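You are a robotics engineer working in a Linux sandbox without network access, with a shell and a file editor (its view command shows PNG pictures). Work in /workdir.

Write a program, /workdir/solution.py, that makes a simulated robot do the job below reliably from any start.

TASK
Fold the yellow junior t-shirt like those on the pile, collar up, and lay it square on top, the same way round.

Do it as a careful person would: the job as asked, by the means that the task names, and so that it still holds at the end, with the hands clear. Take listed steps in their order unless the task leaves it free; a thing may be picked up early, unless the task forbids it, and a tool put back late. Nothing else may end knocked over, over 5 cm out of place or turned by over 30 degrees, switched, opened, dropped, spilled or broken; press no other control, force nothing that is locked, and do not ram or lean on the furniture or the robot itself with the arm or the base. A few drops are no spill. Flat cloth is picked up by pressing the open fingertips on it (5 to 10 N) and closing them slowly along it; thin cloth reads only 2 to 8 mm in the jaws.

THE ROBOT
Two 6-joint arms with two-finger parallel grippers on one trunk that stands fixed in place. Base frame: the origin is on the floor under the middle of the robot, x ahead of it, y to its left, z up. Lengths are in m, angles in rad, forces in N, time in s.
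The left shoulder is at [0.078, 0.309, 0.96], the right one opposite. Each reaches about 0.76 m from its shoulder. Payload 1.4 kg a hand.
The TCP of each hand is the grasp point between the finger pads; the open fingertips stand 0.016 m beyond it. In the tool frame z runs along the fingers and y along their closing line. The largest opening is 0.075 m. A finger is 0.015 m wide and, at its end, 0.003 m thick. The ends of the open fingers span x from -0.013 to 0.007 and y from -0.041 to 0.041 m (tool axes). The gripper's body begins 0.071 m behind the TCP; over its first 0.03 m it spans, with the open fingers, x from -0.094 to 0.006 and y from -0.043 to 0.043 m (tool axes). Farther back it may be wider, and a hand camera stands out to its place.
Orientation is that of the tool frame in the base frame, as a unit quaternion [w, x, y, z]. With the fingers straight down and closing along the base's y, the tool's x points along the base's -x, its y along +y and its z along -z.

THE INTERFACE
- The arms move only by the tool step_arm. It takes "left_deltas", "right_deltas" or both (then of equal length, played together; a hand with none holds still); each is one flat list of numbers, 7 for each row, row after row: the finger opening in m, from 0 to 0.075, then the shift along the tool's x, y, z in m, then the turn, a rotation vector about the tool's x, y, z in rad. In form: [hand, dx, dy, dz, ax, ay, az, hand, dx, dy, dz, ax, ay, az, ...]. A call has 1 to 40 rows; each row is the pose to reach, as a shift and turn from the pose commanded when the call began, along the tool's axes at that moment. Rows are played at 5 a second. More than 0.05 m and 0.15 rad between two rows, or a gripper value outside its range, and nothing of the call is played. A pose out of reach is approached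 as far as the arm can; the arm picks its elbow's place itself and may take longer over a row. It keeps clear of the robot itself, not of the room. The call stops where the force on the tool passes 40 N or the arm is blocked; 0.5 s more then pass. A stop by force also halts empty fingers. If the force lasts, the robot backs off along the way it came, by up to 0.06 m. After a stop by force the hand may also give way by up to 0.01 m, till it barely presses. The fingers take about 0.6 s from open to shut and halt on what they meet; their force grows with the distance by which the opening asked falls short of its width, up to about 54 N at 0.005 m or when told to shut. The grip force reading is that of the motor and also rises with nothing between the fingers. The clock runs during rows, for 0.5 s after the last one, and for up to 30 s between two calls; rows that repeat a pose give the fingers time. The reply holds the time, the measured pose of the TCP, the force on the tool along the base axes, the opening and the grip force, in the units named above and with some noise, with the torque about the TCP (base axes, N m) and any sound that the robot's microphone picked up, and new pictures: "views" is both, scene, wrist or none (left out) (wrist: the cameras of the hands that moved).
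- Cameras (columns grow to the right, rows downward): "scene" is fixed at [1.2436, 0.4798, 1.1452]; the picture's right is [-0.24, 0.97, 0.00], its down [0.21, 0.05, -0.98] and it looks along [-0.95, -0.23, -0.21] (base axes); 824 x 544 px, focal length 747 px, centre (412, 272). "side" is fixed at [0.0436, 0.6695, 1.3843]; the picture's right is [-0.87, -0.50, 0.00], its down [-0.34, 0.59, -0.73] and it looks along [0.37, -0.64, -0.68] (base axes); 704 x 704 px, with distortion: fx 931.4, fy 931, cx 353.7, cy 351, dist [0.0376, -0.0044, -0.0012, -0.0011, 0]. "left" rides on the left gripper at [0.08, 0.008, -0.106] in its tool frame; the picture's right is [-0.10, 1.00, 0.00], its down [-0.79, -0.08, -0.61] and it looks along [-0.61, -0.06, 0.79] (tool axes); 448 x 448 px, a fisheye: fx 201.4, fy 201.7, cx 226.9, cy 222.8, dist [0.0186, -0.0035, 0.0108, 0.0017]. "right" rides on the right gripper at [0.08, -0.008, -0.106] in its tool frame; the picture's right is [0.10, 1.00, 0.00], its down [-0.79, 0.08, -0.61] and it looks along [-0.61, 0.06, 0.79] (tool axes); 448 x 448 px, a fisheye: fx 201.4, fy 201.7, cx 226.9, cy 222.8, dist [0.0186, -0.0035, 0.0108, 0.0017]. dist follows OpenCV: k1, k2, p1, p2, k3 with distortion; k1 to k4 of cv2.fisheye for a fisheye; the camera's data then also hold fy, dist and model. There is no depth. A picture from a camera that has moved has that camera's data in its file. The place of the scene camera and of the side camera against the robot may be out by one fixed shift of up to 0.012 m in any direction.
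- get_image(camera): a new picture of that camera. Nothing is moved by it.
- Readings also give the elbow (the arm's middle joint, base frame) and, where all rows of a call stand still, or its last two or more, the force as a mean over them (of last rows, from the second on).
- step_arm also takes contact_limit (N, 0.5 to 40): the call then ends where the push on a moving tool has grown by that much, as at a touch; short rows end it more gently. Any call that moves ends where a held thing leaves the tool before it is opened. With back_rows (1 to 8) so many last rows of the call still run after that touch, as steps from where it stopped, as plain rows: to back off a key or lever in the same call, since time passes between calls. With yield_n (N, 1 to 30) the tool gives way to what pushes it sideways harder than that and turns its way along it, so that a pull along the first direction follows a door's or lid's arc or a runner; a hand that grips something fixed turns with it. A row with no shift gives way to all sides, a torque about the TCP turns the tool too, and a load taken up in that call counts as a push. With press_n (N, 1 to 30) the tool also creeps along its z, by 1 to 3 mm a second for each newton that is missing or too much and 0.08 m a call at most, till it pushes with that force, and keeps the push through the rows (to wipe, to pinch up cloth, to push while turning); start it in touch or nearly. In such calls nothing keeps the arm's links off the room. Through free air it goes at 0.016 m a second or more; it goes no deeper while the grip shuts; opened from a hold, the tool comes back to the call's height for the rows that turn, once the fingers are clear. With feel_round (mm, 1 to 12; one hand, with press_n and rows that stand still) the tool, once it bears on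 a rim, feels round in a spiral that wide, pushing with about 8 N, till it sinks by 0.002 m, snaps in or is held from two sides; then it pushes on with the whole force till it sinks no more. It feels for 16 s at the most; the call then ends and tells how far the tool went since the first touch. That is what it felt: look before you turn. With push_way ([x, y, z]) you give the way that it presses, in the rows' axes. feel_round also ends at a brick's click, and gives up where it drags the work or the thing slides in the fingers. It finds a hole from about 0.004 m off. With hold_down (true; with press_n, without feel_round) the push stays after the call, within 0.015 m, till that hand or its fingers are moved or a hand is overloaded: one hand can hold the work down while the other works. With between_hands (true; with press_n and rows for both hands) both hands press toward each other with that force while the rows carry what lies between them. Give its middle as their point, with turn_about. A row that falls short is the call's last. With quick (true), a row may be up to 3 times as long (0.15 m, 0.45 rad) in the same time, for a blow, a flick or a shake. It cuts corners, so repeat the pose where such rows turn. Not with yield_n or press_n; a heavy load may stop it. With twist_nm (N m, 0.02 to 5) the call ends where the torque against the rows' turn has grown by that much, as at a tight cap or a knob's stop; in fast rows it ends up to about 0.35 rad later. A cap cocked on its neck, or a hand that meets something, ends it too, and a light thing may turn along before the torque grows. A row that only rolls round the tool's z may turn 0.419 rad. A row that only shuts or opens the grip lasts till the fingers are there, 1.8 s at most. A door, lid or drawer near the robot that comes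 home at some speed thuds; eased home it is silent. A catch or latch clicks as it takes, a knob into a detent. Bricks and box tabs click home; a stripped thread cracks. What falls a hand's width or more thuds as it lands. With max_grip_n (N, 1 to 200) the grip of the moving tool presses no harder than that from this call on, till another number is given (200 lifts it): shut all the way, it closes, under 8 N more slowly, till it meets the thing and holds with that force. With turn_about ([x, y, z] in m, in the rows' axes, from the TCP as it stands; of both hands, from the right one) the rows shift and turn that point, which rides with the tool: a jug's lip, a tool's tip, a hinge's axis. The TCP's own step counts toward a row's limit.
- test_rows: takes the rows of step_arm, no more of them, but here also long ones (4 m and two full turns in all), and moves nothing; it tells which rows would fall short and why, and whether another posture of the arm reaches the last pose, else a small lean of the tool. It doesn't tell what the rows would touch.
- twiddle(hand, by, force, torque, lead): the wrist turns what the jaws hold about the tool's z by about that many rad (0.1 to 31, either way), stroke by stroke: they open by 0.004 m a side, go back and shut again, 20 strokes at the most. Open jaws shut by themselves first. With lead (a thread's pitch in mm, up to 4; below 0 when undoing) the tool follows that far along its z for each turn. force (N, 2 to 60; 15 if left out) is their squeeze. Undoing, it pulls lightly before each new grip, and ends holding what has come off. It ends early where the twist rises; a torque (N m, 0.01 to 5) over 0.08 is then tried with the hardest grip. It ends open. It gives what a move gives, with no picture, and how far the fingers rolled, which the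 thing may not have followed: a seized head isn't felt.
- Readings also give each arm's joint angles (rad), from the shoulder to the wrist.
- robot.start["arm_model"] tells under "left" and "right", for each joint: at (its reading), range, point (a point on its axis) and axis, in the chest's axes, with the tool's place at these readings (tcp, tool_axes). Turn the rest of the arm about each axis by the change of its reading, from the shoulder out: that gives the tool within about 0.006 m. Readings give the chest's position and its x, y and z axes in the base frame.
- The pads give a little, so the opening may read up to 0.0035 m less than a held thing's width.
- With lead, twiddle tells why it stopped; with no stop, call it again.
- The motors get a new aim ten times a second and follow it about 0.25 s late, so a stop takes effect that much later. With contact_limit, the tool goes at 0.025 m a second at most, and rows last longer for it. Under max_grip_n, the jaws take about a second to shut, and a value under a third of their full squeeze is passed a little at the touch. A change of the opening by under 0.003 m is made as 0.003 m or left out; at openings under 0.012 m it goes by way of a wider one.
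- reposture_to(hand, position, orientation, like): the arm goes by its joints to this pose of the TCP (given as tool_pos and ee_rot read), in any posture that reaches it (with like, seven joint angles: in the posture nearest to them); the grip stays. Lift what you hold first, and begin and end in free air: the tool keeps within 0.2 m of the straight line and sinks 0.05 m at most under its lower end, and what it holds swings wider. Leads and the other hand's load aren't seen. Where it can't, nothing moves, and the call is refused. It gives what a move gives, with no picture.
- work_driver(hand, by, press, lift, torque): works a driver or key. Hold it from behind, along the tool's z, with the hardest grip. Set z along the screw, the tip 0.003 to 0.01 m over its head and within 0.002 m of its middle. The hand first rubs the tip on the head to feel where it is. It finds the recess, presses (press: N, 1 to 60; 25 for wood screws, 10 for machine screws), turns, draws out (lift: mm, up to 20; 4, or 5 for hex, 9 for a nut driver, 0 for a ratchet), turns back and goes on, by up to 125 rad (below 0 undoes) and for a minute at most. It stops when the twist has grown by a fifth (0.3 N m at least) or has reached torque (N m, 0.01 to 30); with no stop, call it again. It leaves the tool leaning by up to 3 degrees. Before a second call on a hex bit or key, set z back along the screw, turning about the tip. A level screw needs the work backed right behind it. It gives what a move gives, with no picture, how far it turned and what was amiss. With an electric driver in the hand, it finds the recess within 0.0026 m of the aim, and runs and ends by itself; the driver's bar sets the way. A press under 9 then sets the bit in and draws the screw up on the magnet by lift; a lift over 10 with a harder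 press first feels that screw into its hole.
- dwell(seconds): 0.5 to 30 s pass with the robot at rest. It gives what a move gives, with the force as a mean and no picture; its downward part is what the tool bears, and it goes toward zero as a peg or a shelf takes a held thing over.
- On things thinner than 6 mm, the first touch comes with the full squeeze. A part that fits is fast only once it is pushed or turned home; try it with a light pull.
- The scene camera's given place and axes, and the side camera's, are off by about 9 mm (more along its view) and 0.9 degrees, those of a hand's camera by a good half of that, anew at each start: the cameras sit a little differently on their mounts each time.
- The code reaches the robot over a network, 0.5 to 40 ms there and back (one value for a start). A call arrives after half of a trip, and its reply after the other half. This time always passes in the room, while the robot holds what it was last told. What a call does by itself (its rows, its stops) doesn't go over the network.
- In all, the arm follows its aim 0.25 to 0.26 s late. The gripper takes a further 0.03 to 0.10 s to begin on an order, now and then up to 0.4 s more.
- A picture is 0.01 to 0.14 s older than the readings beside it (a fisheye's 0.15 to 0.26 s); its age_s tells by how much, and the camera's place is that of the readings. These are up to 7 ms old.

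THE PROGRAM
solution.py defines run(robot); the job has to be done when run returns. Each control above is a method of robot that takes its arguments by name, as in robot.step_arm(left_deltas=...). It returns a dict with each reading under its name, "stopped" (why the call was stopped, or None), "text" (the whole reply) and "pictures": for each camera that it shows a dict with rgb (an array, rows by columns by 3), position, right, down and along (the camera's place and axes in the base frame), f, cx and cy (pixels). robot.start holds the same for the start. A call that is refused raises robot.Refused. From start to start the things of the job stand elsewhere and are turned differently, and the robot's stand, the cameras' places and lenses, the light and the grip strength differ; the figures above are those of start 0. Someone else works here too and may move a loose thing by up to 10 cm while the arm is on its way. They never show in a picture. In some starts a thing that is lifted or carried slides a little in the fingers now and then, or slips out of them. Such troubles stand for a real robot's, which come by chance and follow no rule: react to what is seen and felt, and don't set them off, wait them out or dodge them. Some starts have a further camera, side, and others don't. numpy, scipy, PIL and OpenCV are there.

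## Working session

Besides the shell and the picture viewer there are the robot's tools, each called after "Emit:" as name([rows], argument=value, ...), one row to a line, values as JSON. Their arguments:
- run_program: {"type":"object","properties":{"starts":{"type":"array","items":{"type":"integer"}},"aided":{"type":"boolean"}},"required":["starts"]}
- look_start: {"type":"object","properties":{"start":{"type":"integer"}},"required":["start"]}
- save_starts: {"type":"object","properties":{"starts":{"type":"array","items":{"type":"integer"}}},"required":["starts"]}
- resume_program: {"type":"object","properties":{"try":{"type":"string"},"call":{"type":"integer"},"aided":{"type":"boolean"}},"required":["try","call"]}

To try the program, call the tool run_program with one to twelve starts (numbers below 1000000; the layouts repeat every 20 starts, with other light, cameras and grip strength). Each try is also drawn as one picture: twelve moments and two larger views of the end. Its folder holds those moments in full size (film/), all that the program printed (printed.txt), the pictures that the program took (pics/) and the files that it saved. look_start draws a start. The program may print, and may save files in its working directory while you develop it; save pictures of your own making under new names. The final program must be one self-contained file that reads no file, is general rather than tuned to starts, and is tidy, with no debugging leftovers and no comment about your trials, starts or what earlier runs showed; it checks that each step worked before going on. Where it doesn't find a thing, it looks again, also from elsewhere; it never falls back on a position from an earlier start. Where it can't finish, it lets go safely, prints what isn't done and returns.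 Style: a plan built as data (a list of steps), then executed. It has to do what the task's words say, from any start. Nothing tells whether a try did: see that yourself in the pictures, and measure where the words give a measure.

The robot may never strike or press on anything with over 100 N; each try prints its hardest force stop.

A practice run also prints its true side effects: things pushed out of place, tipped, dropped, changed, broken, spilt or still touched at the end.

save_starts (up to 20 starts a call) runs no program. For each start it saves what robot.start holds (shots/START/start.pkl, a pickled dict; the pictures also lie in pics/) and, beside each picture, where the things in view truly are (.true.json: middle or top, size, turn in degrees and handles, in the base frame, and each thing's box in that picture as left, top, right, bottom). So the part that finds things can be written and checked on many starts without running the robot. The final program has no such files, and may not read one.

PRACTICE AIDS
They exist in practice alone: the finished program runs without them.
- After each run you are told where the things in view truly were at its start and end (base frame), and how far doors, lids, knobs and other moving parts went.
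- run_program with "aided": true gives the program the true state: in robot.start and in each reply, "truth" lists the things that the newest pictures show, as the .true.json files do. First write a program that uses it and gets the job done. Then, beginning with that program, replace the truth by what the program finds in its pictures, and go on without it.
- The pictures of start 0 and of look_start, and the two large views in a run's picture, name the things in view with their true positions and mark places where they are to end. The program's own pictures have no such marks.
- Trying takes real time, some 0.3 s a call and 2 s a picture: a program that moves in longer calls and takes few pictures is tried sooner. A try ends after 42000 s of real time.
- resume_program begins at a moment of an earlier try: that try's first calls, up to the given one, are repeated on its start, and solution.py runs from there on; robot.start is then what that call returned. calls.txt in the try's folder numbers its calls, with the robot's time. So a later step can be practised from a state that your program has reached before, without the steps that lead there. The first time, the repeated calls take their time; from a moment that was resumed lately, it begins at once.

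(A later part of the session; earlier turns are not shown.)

Emit:
run_program(starts=[320,321,322,323,324,325,326,327,328,329,330,331])

```text
start 320: the program ran to its end; ended at 1411 s after 644 calls; force stops 0; side effects: junior pile was pushed out of place; picture: runs/110_start320/film.png
truly, at the start (base frame, m): yellow junior t-shirt middle [0.365, 0.343, 0.77], its own corners (two of the hem, then the upper outer ends) [[0.351, 0.309, 0.742], [0.389, 0.337, 0.742], [0.456, 0.342, 0.741], [0.277, 0.381, 0.741]], the middle of its top edge [0.379, 0.406, 0.741], 21% lying open; folded yellow t-shirt middle [0.538, 0.168, 0.792], turned -35.0 degrees; folded yellow t-shirt middle [0.534, 0.172, 0.771], turned -33.0 degrees; folded yellow t-shirt middle [0.542, 0.174, 0.75], turned -36.0 degrees
truly, at the end (base frame, m): yellow junior t-shirt middle [0.356, 0.343, 0.767], its own corners (two of the hem, then the upper outer ends) [[0.305, 0.404, 0.741], [0.406, 0.186, 0.742], [0.371, 0.304, 0.801], [0.387, 0.426, 0.741]], the middle of its top edge [0.374, 0.397, 0.777], 24% lying open; folded yellow t-shirt middle [0.384, 0.656, 0.792], turned -75.0 degrees
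Could not fold the shirt in half: a hand got too little cloth
Could not fold its sides under and lay it on the pile: the shirt is not folded in half
Could not open the shirt out: a hand got too little cloth
Could not fold its sides under and lay it on the pile: the shirt is not folded in half
Could not open the shirt out: a hand got too little cloth
Could not open the shirt out: the cloth slipped out of a hand
Could not lay the shirt down: a move ended early (stopped in row 14 (left hand): the arm was blocked; the commanded pose is now the measured one)
Could not make room to spread the shirt: the pile is not in sight
Could not make room to spread the shirt: the pile is not in sight
Could not make room to spread the shirt: the pile is not in sight
Could not slide the pile back to its place: the pile is not in sight
Could not slide the pile back to its place: the pile is not in sight
Could not slide the pile back to its place: the pile is not in sight
Not done: make room to spread the shirt; open the shirt out; spread the shirt flat; make room to fold it; fold the shirt in half; have the pile where both hands reach it; fold its sides under and lay it on the pile; pat the folded shirt even; slide the pile back to its place

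start 321: the program ran to its end; ended at 491 s after 206 calls; force stops 0; side effects: none; picture: runs/110_start321/film.png
truly, at the start (base frame, m): yellow junior t-shirt middle [0.387, -0.19, 0.77], its own corners (two of the hem, then the upper outer ends) [[0.351, -0.183, 0.742], [0.386, -0.215, 0.742], [0.403, -0.28, 0.741], [0.408, -0.097, 0.741]], the middle of its top edge [0.452, -0.192, 0.741], 21% lying open; folded yellow t-shirt middle [0.47, -0.466, 0.792], turned -83.0 degrees; folded yellow t-shirt middle [0.471, -0.461, 0.771], turned -82.0 degrees; folded yellow t-shirt middle [0.478, -0.468, 0.75], turned -85.0 degrees
truly, at the end (base frame, m): yellow junior t-shirt middle [0.464, -0.463, 0.813], its own corners (two of the hem, then the upper outer ends) [[0.536, -0.416, 0.808], [0.538, -0.49, 0.811], [0.511, -0.451, 0.803], [0.504, -0.496, 0.812]], the middle of its top edge [0.584, -0.442, 0.801], 32% lying open; folded yellow t-shirt middle [0.468, -0.461, 0.792], turned -84.0 degrees; folded yellow t-shirt middle [0.47, -0.456, 0.771], turned -83.0 degrees; folded yellow t-shirt middle [0.473, -0.459, 0.75], turned -83.0 degrees; junior price sign middle [0.85, -0.62, 0.805], turned -90.0 degrees
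The shirt lies folded on the pile.

start 322: the program ran to its end; ended at 462 s after 201 calls; force stops 0; side effects: none; picture: runs/110_start322/film.png
truly, at the start (base frame, m): yellow junior t-shirt middle [0.389, 0.029, 0.77], its own corners (two of the hem, then the upper outer ends) [[0.353, 0.024, 0.742], [0.397, 0.006, 0.742], [0.436, -0.049, 0.741], [0.376, 0.124, 0.741]], the middle of its top edge [0.451, 0.051, 0.741], 20% lying open; folded yellow t-shirt middle [0.436, -0.319, 0.792], turned -114.0 degrees; folded yellow t-shirt middle [0.433, -0.317, 0.771], turned -113.0 degrees; folded yellow t-shirt middle [0.436, -0.323, 0.75], turned -115.0 degrees
truly, at the end (base frame, m): yellow junior t-shirt middle [0.44, -0.313, 0.813], its own corners (two of the hem, then the upper outer ends) [[0.527, -0.308, 0.806], [0.498, -0.372, 0.811], [0.478, -0.315, 0.809], [0.46, -0.361, 0.812]], the middle of its top edge [0.557, -0.35, 0.804], 32% lying open; folded yellow t-shirt middle [0.443, -0.316, 0.792], turned -114.0 degrees; folded yellow t-shirt middle [0.441, -0.313, 0.771], turned -114.0 degrees; folded yellow t-shirt middle [0.442, -0.317, 0.75], turned -114.0 degrees
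The shirt lies folded on the pile.

start 323: the program ran to its end; ended at 466 s after 206 calls; force stops 0; side effects: none; picture: runs/110_start323/film.png
truly, at the start (base frame, m): yellow junior t-shirt middle [0.59, -0.16, 0.77], its own corners (two of the hem, then the upper outer ends) [[0.555, -0.171, 0.742], [0.601, -0.181, 0.742], [0.648, -0.231, 0.741], [0.563, -0.068, 0.741]], the middle of its top edge [0.648, -0.13, 0.741], 21% lying open; folded yellow t-shirt middle [0.514, -0.533, 0.792], turned -102.0 degrees; folded yellow t-shirt middle [0.512, -0.54, 0.771], turned -101.0 degrees; folded yellow t-shirt middle [0.517, -0.545, 0.75], turned -103.0 degrees
truly, at the end (base frame, m): yellow junior t-shirt middle [0.515, -0.53, 0.813], its own corners (two of the hem, then the upper outer ends) [[0.617, -0.52, 0.804], [0.588, -0.558, 0.804], [0.546, -0.512, 0.803], [0.52, -0.575, 0.812]], the middle of its top edge [0.632, -0.543, 0.801], 30% lying open; folded yellow t-shirt middle [0.516, -0.527, 0.792], turned -102.0 degrees; folded yellow t-shirt middle [0.515, -0.533, 0.771], turned -101.0 degrees; folded yellow t-shirt middle [0.519, -0.538, 0.75], turned -102.0 degrees
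The shirt lies folded on the pile.

start 324: the program ran to its end; ended at 600 s after 265 calls; force stops 0; side effects: none; picture: runs/110_start324/film.png
truly, at the start (base frame, m): yellow junior t-shirt middle [0.45, 0.074, 0.77], its own corners (two of the hem, then the upper outer ends) [[0.423, 0.049, 0.742], [0.469, 0.059, 0.742], [0.532, 0.033, 0.741], [0.387, 0.146, 0.741]], the middle of its top edge [0.49, 0.125, 0.741], 20% lying open
truly, at the end (base frame, m): yellow junior t-shirt middle [0.686, -0.075, 0.814], its own corners (two of the hem, then the upper outer ends) [[0.675, 0.019, 0.808], [0.734, -0.034, 0.81], [0.719, -0.032, 0.805], [0.674, -0.031, 0.813]], the middle of its top edge [0.755, 0.023, 0.794], 32% lying open; folded yellow t-shirt middle [0.686, -0.078, 0.792], turned -37.0 degrees; folded yellow t-shirt middle [0.685, -0.074, 0.771], turned -35.0 degrees; folded yellow t-shirt middle [0.689, -0.074, 0.75], turned -37.0 degrees
Could not fold the shirt in half: a hand got too little cloth
Could not fold its sides under and lay it on the pile: a hand got too little cloth
The shirt lies folded on the pile.

start 325: the program ran to its end; ended at 419 s after 156 calls; force stops 0; side effects: none; picture: runs/110_start325/film.png
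truly, at the start (base frame, m): yellow junior t-shirt middle [0.426, -0.106, 0.77], its own corners (two of the hem, then the upper outer ends) [[0.39, -0.107, 0.742], [0.432, -0.129, 0.742], [0.464, -0.189, 0.741], [0.423, -0.01, 0.741]], the middle of its top edge [0.49, -0.091, 0.741], 21% lying open; folded yellow t-shirt middle [0.467, -0.351, 0.792], turned -78.0 degrees; folded yellow t-shirt middle [0.467, -0.347, 0.771], turned -77.0 degrees; folded yellow t-shirt middle [0.475, -0.35, 0.75], turned -80.0 degrees
truly, at the end (base frame, m): yellow junior t-shirt middle [0.459, -0.351, 0.813], its own corners (two of the hem, then the upper outer ends) [[0.539, -0.305, 0.804], [0.534, -0.367, 0.806], [0.486, -0.327, 0.803], [0.502, -0.383, 0.812]], the middle of its top edge [0.579, -0.316, 0.804], 32% lying open; folded yellow t-shirt middle [0.469, -0.348, 0.792], turned -79.0 degrees; folded yellow t-shirt middle [0.47, -0.343, 0.771], turned -77.0 degrees; folded yellow t-shirt middle [0.475, -0.347, 0.75], turned -77.0 degrees
The shirt lies folded on the pile.

start 326: the program ran to its end; ended at 515 s after 238 calls; force stops 0; side effects: none; picture: runs/110_start326/film.png
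truly, at the start (base frame, m): yellow junior t-shirt middle [0.441, 0.092, 0.77], its own corners (two of the hem, then the upper outer ends) [[0.41, 0.074, 0.742], [0.457, 0.073, 0.742], [0.513, 0.035, 0.741], [0.395, 0.176, 0.741]], the middle of its top edge [0.491, 0.134, 0.741], 21% lying open
truly, at the end (base frame, m): yellow junior t-shirt middle [0.69, 0.006, 0.814], its own corners (two of the hem, then the upper outer ends) [[0.732, 0.087, 0.804], [0.774, 0.012, 0.804], [0.724, 0.03, 0.808], [0.713, 0.067, 0.813]], the middle of its top edge [0.788, 0.081, 0.795], 33% lying open; folded yellow t-shirt middle [0.689, 0.007, 0.792], turned -56.0 degrees; folded yellow t-shirt middle [0.695, 0.0, 0.771], turned -55.0 degrees; folded yellow t-shirt middle [0.699, -0.001, 0.75], turned -56.0 degrees
The shirt lies folded on the pile.

start 327: the program ran to its end; ended at 418 s after 174 calls; force stops 0; side effects: none; picture: runs/110_start327/film.png
truly, at the start (base frame, m): yellow junior t-shirt middle [0.558, 0.028, 0.77], its own corners (two of the hem, then the upper outer ends) [[0.527, 0.009, 0.742], [0.574, 0.01, 0.742], [0.632, -0.026, 0.741], [0.509, 0.11, 0.741]], the middle of its top edge [0.606, 0.072, 0.741], 20% lying open; folded yellow t-shirt middle [0.557, -0.33, 0.792], turned -103.0 degrees; folded yellow t-shirt middle [0.555, -0.336, 0.771], turned -102.0 degrees
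truly, at the end (base frame, m): yellow junior t-shirt middle [0.576, -0.324, 0.813], its own corners (two of the hem, then the upper outer ends) [[0.662, -0.286, 0.806], [0.643, -0.366, 0.804], [0.597, -0.335, 0.803], [0.61, -0.361, 0.819]], the middle of its top edge [0.698, -0.335, 0.803], 32% lying open; folded yellow t-shirt middle [0.584, -0.325, 0.792], turned -100.0 degrees; folded yellow t-shirt middle [0.583, -0.332, 0.771], turned -100.0 degrees; folded yellow t-shirt middle [0.582, -0.331, 0.75], turned -97.0 degrees
The shirt lies folded on the pile.

start 328: the program ran to its end; ended at 492 s after 206 calls; force stops 0; side effects: none; picture: runs/110_start328/film.png
truly, at the start (base frame, m): yellow junior t-shirt middle [0.572, -0.162, 0.77], its own corners (two of the hem, then the upper outer ends) [[0.536, -0.16, 0.742], [0.575, -0.186, 0.742], [0.602, -0.248, 0.741], [0.578, -0.066, 0.741]], the middle of its top edge [0.637, -0.153, 0.741], 21% lying open; folded yellow t-shirt middle [0.553, -0.465, 0.792], turned -115.0 degrees; folded yellow t-shirt middle [0.55, -0.461, 0.771], turned -114.0 degrees; folded yellow t-shirt middle [0.553, -0.468, 0.75], turned -117.0 degrees
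truly, at the end (base frame, m): yellow junior t-shirt middle [0.55, -0.479, 0.813], its own corners (two of the hem, then the upper outer ends) [[0.636, -0.486, 0.805], [0.607, -0.547, 0.804], [0.575, -0.474, 0.803], [0.568, -0.522, 0.812]], the middle of its top edge [0.659, -0.528, 0.804], 31% lying open; folded yellow t-shirt middle [0.557, -0.483, 0.792], turned -116.0 degrees; folded yellow t-shirt middle [0.555, -0.479, 0.771], turned -115.0 degrees; folded yellow t-shirt middle [0.557, -0.484, 0.75], turned -115.0 degrees
The shirt lies folded on the pile.

start 329: the program ran to its end; ended at 456 s after 191 calls; force stops 0; side effects: none; picture: runs/110_start329/film.png
truly, at the start (base frame, m): yellow junior t-shirt middle [0.399, -0.022, 0.77], its own corners (two of the hem, then the upper outer ends) [[0.367, -0.041, 0.742], [0.415, -0.041, 0.742], [0.471, -0.079, 0.741], [0.352, 0.061, 0.741]], the middle of its top edge [0.449, 0.019, 0.741], 21% lying open; folded yellow t-shirt middle [0.393, -0.268, 0.792], turned -77.0 degrees; folded yellow t-shirt middle [0.393, -0.265, 0.771], turned -76.0 degrees; folded yellow t-shirt middle [0.4, -0.268, 0.75], turned -78.0 degrees
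truly, at the end (base frame, m): yellow junior t-shirt middle [0.394, -0.272, 0.813], its own corners (two of the hem, then the upper outer ends) [[0.464, -0.193, 0.806], [0.457, -0.291, 0.814], [0.429, -0.271, 0.81], [0.431, -0.295, 0.817]], the middle of its top edge [0.517, -0.239, 0.802], 33% lying open; folded yellow t-shirt middle [0.4, -0.271, 0.792], turned -83.0 degrees; folded yellow t-shirt middle [0.401, -0.266, 0.771], turned -82.0 degrees; folded yellow t-shirt middle [0.404, -0.267, 0.75], turned -82.0 degrees
The shirt lies folded on the pile.

start 330: the program ran to its end; ended at 449 s after 183 calls; force stops 0; side effects: none; picture: runs/110_start330/film.png
truly, at the start (base frame, m): yellow junior t-shirt middle [0.37, -0.038, 0.77], its own corners (two of the hem, then the upper outer ends) [[0.334, -0.039, 0.742], [0.374, -0.062, 0.742], [0.405, -0.123, 0.741], [0.371, 0.057, 0.741]], the middle of its top edge [0.434, -0.027, 0.741], 20% lying open; folded yellow t-shirt middle [0.43, -0.311, 0.792], turned -92.0 degrees; folded yellow t-shirt middle [0.429, -0.311, 0.771], turned -91.0 degrees; folded yellow t-shirt middle [0.434, -0.319, 0.75], turned -93.0 degrees
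truly, at the end (base frame, m): yellow junior t-shirt middle [0.426, -0.313, 0.814], its own corners (two of the hem, then the upper outer ends) [[0.522, -0.277, 0.804], [0.49, -0.345, 0.804], [0.433, -0.301, 0.803], [0.463, -0.346, 0.816]], the middle of its top edge [0.547, -0.317, 0.804], 31% lying open; folded yellow t-shirt middle [0.439, -0.309, 0.792], turned -93.0 degrees; folded yellow t-shirt middle [0.438, -0.311, 0.771], turned -92.0 degrees; folded yellow t-shirt middle [0.442, -0.315, 0.75], turned -92.0 degrees
The shirt lies folded on the pile.

start 331: the program ran to its end; ended at 487 s after 214 calls; force stops 0; side effects: none; picture: runs/110_start331/film.png
truly, at the start (base frame, m): yellow junior t-shirt middle [0.518, -0.159, 0.77], its own corners (two of the hem, then the upper outer ends) [[0.483, -0.168, 0.742], [0.528, -0.18, 0.742], [0.573, -0.231, 0.741], [0.493, -0.066, 0.741]], the middle of its top edge [0.577, -0.13, 0.741], 21% lying open; folded yellow t-shirt middle [0.543, -0.444, 0.792], turned -59.0 degrees; folded yellow t-shirt middle [0.541, -0.449, 0.771], turned -58.0 degrees; folded yellow t-shirt middle [0.549, -0.45, 0.75], turned -61.0 degrees
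truly, at the end (base frame, m): yellow junior t-shirt middle [0.552, -0.46, 0.814], its own corners (two of the hem, then the upper outer ends) [[0.611, -0.407, 0.807], [0.623, -0.46, 0.811], [0.578, -0.427, 0.803], [0.6, -0.486, 0.815]], the middle of its top edge [0.66, -0.396, 0.804], 31% lying open; folded yellow t-shirt middle [0.556, -0.446, 0.792], turned -66.0 degrees; folded yellow t-shirt middle [0.556, -0.451, 0.771], turned -65.0 degrees; folded yellow t-shirt middle [0.558, -0.45, 0.75], turned -63.0 degrees; junior price sign middle [0.95, -0.57, 0.805], turned -90.0 degrees
The shirt lies folded on the pile.
```

```bash
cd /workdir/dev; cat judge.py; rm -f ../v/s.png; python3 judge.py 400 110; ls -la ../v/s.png
```

```text
#!/usr/bin/env python3
"""judge.py size RUN [starts]: top view (collar up, box = size of a pile shirt) from the last pictures that show the print"""
import sys,os,glob,types
from main import *
import geo
def view(f):
    c=geo.load(f); v=View.__new__(View); v.rgb=c['rgb']; v.position=np.array(c['position'])
    v.lens=Lens(c,Pose(np.zeros(3),np.eye(3))); v.axes=v.lens.mount.frame; v.clear=v.lens.clear>0; v.yellow,v.red,v.green=v.colours(); return v
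ims=[]; Z=.826; n=400; R=.16; K=int(os.environ.get('K',1))
for d in sorted(glob.glob(f'/workdir/runs/{int(sys.argv[2]):03d}_start*')):
    s=d.split('start')[1]
    if sys.argv[3:] and s not in sys.argv[3:]: continue
    C=[]
    for f in sorted(glob.glob(d+'/pics/*_[lr]*.png'))[::-1][:int(os.environ.get('N',14))]:
        v=view(f); S=prints([v],Z,(.5,-.2),.6)
        if not S: continue
        p=place_of(S[:1],Z); a=np.linspace(R,-R,n); g=np.stack(np.meshgrid(a,a,[0.],indexing='ij'),-1)[:,:,0]@turn(2,p.heading).T+at(p.middle,Z)
        clear=v.sample(v.clear,g)[40:-40,60:-60].mean(); C.append((length(at(v.position-p.middle,0))+3*(1-clear),f,v,g))
    for _,f,v,g in sorted(C,key=lambda c:c[0])[:K]:
        m=ndimage.binary_opening(v.sample(v.yellow,g)>.5,disc(3)); L,_=ndimage.label(m); m=L==L[n//2,n//2]
        (cx,cy),(w,h),an=cv2.minAreaRect(np.argwhere(m)[:,::-1].astype('f4'))
        if abs(an)>45: w,h,an=h,w,an-90*np.sign(an)
        px=2*R/(n-1); M=cv2.getRotationMatrix2D((cx,cy),an,1); M[:,2]+=[n/2-cx,n/2-cy]
        im=cv2.warpAffine(v.sample(v.rgb,g).astype('u1'),M,(n,n)); b=(HALF[::-1]/px).astype(int)
        cv2.rectangle(im,tuple((n//2-b).tolist()),tuple((n//2+b).tolist()),(255,0,255),1)
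        cv2.putText(im,'%s %dx%d'%(s,h*px*1e3,w*px*1e3),(5,18),0,.6,(255,255,255),2); ims.append(im)
geo.sheet(ims,4,'/workdir/v/s.png',int(sys.argv[1]))
-rw-r--r-- 1 agent agent 1328379 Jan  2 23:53 ../v/s.png
```

View /workdir/v/s.png

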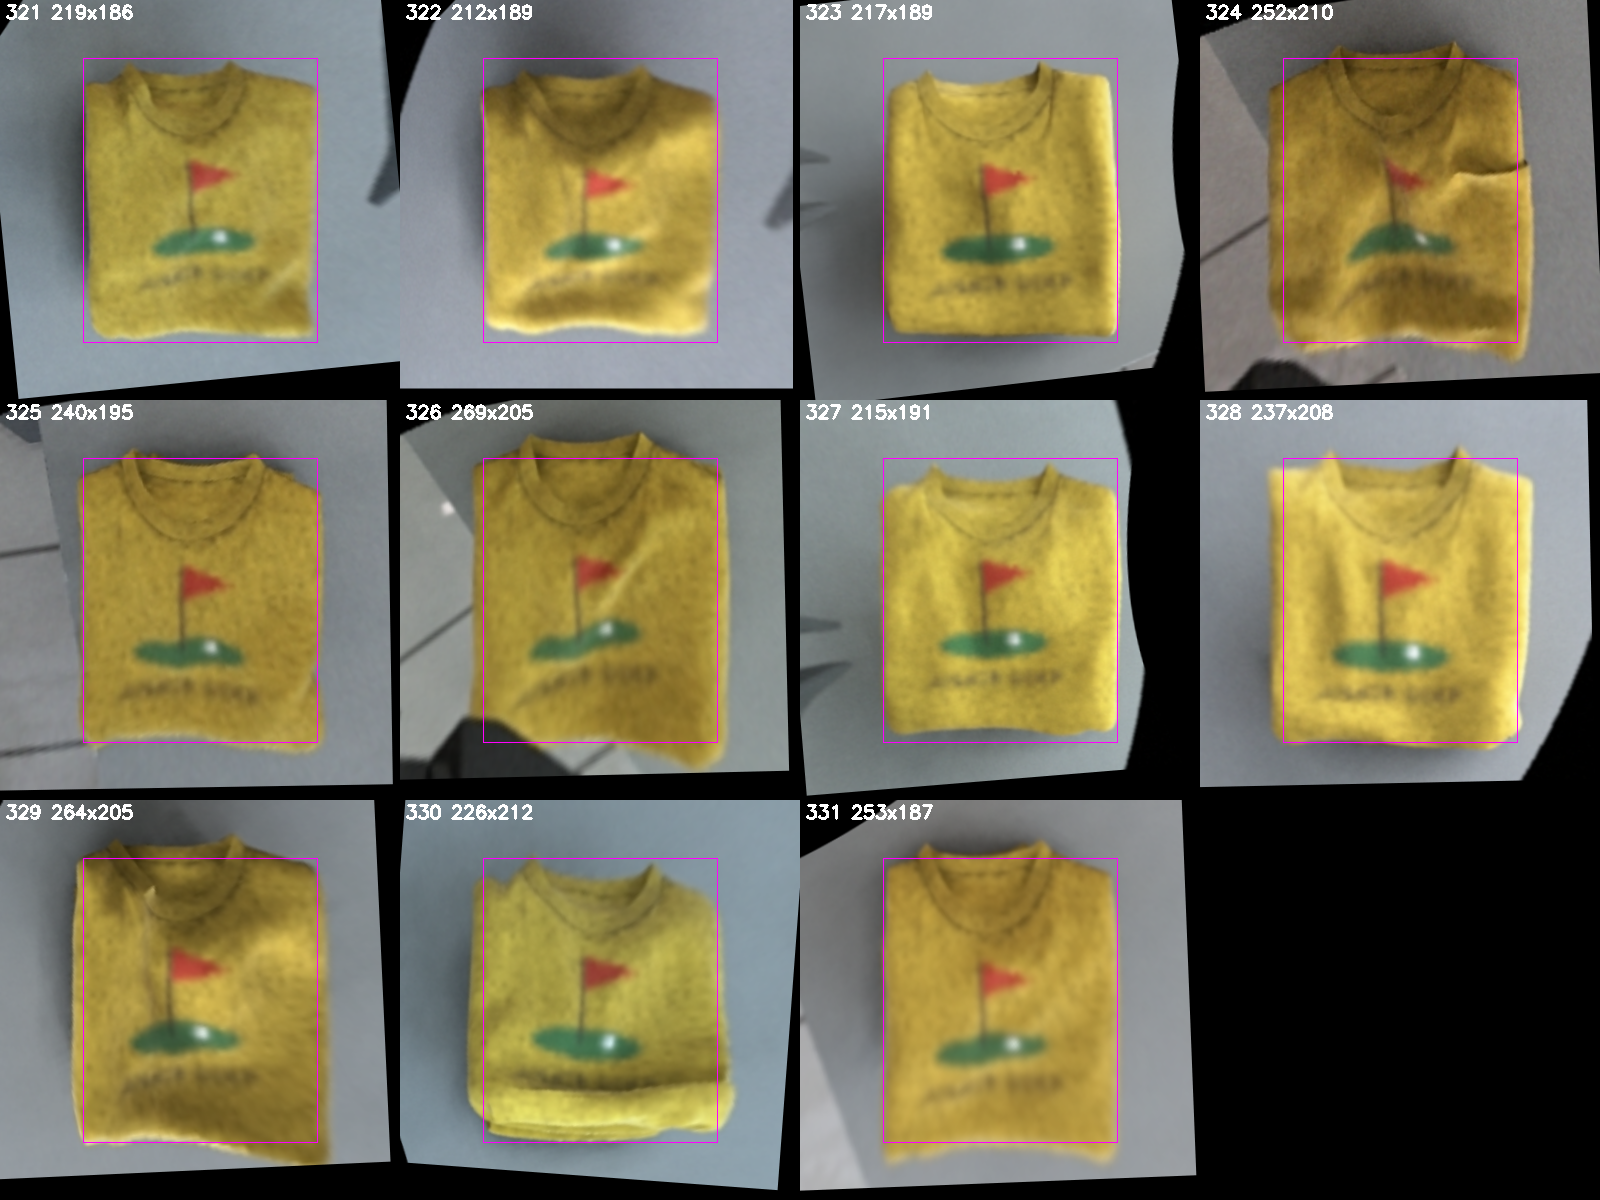

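View /workdir/runs/110_start320/film.png

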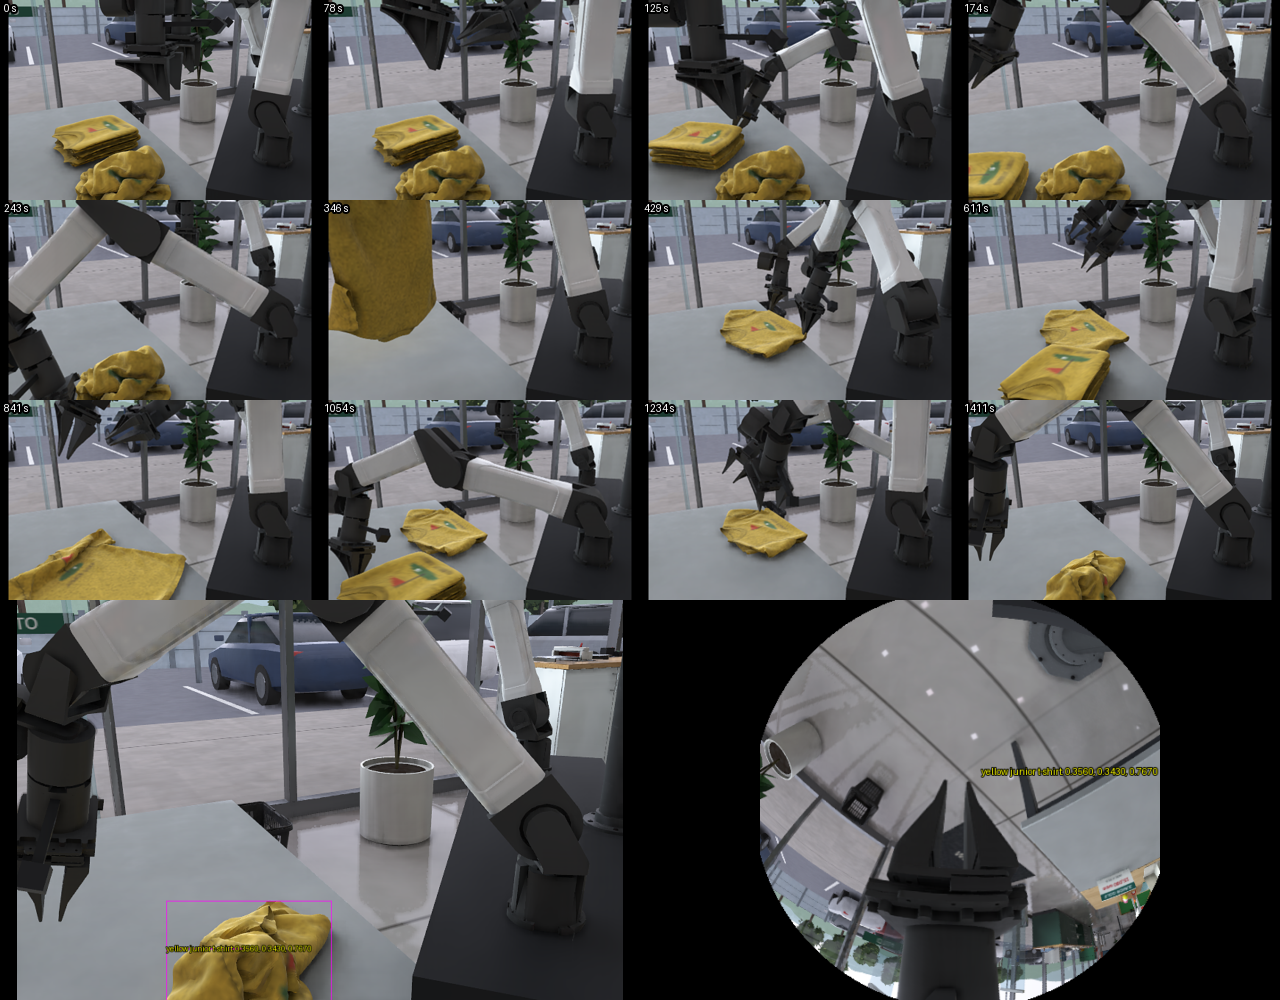

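```bash
cd /workdir; ls runs/110_start330/film runs/110_start330 ; ls runs/110_start330/pics | tail -30
```

```text
runs/110_start330:
calls.txt
film
film.png
pics
printed.txt
solution.py

runs/110_start330/film:
00_0s.png
01_22s.png
02_67s.png
03_95s.png
04_119s.png
05_143s.png
06_181s.png
07_216s.png
08_256s.png
09_325s.png
10_387s.png
11_449s.png
143_right.json
143_right.png
161_left.json
161_left.png
161_right.json
161_right.png
162_left.json
162_left.png
162_right.json
162_right.png
170_left.json
170_left.png
170_right.json
170_right.png
171_left.json
171_left.png
171_right.json
171_right.png
187_left.json
187_left.png
187_right.json
187_right.png
202_left.json
202_left.png
202_right.json
202_right.png
217_left.json
217_left.png
217_right.json
217_right.png
```

View /workdir/runs/110_start330/film.png

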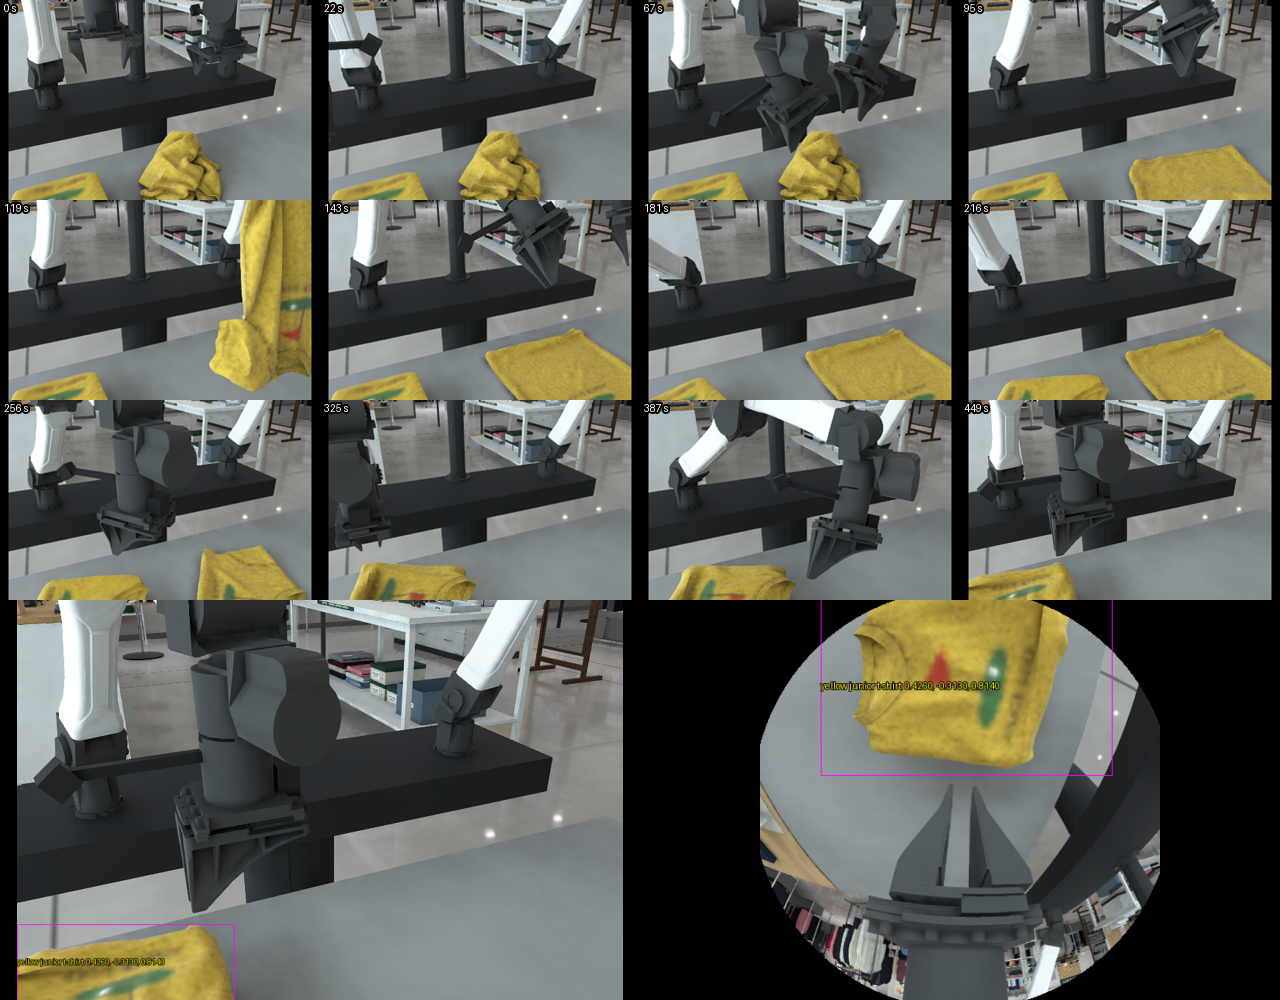

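```bash
cd /workdir/dev; rm -f ../v/s.png; K=4 N=11 python3 judge.py 400 110 324 326 329 330; cat ../runs/110_start324/calls.txt | head -5; ls ../runs/110_start324/pics | tail -22 | grep png | tr '\n' ' '
```

```text
1 2.0 s step_arm
2 5.8 s step_arm
3 9.3 s step_arm
4 12.6 s step_arm
5 16.8 s step_arm
266_right.png 269_left.png 269_right.png 273_left.png 273_right.png 276_left.png 276_right.png 291_left.png 291_right.png 306_left.png 306_right.png 
```

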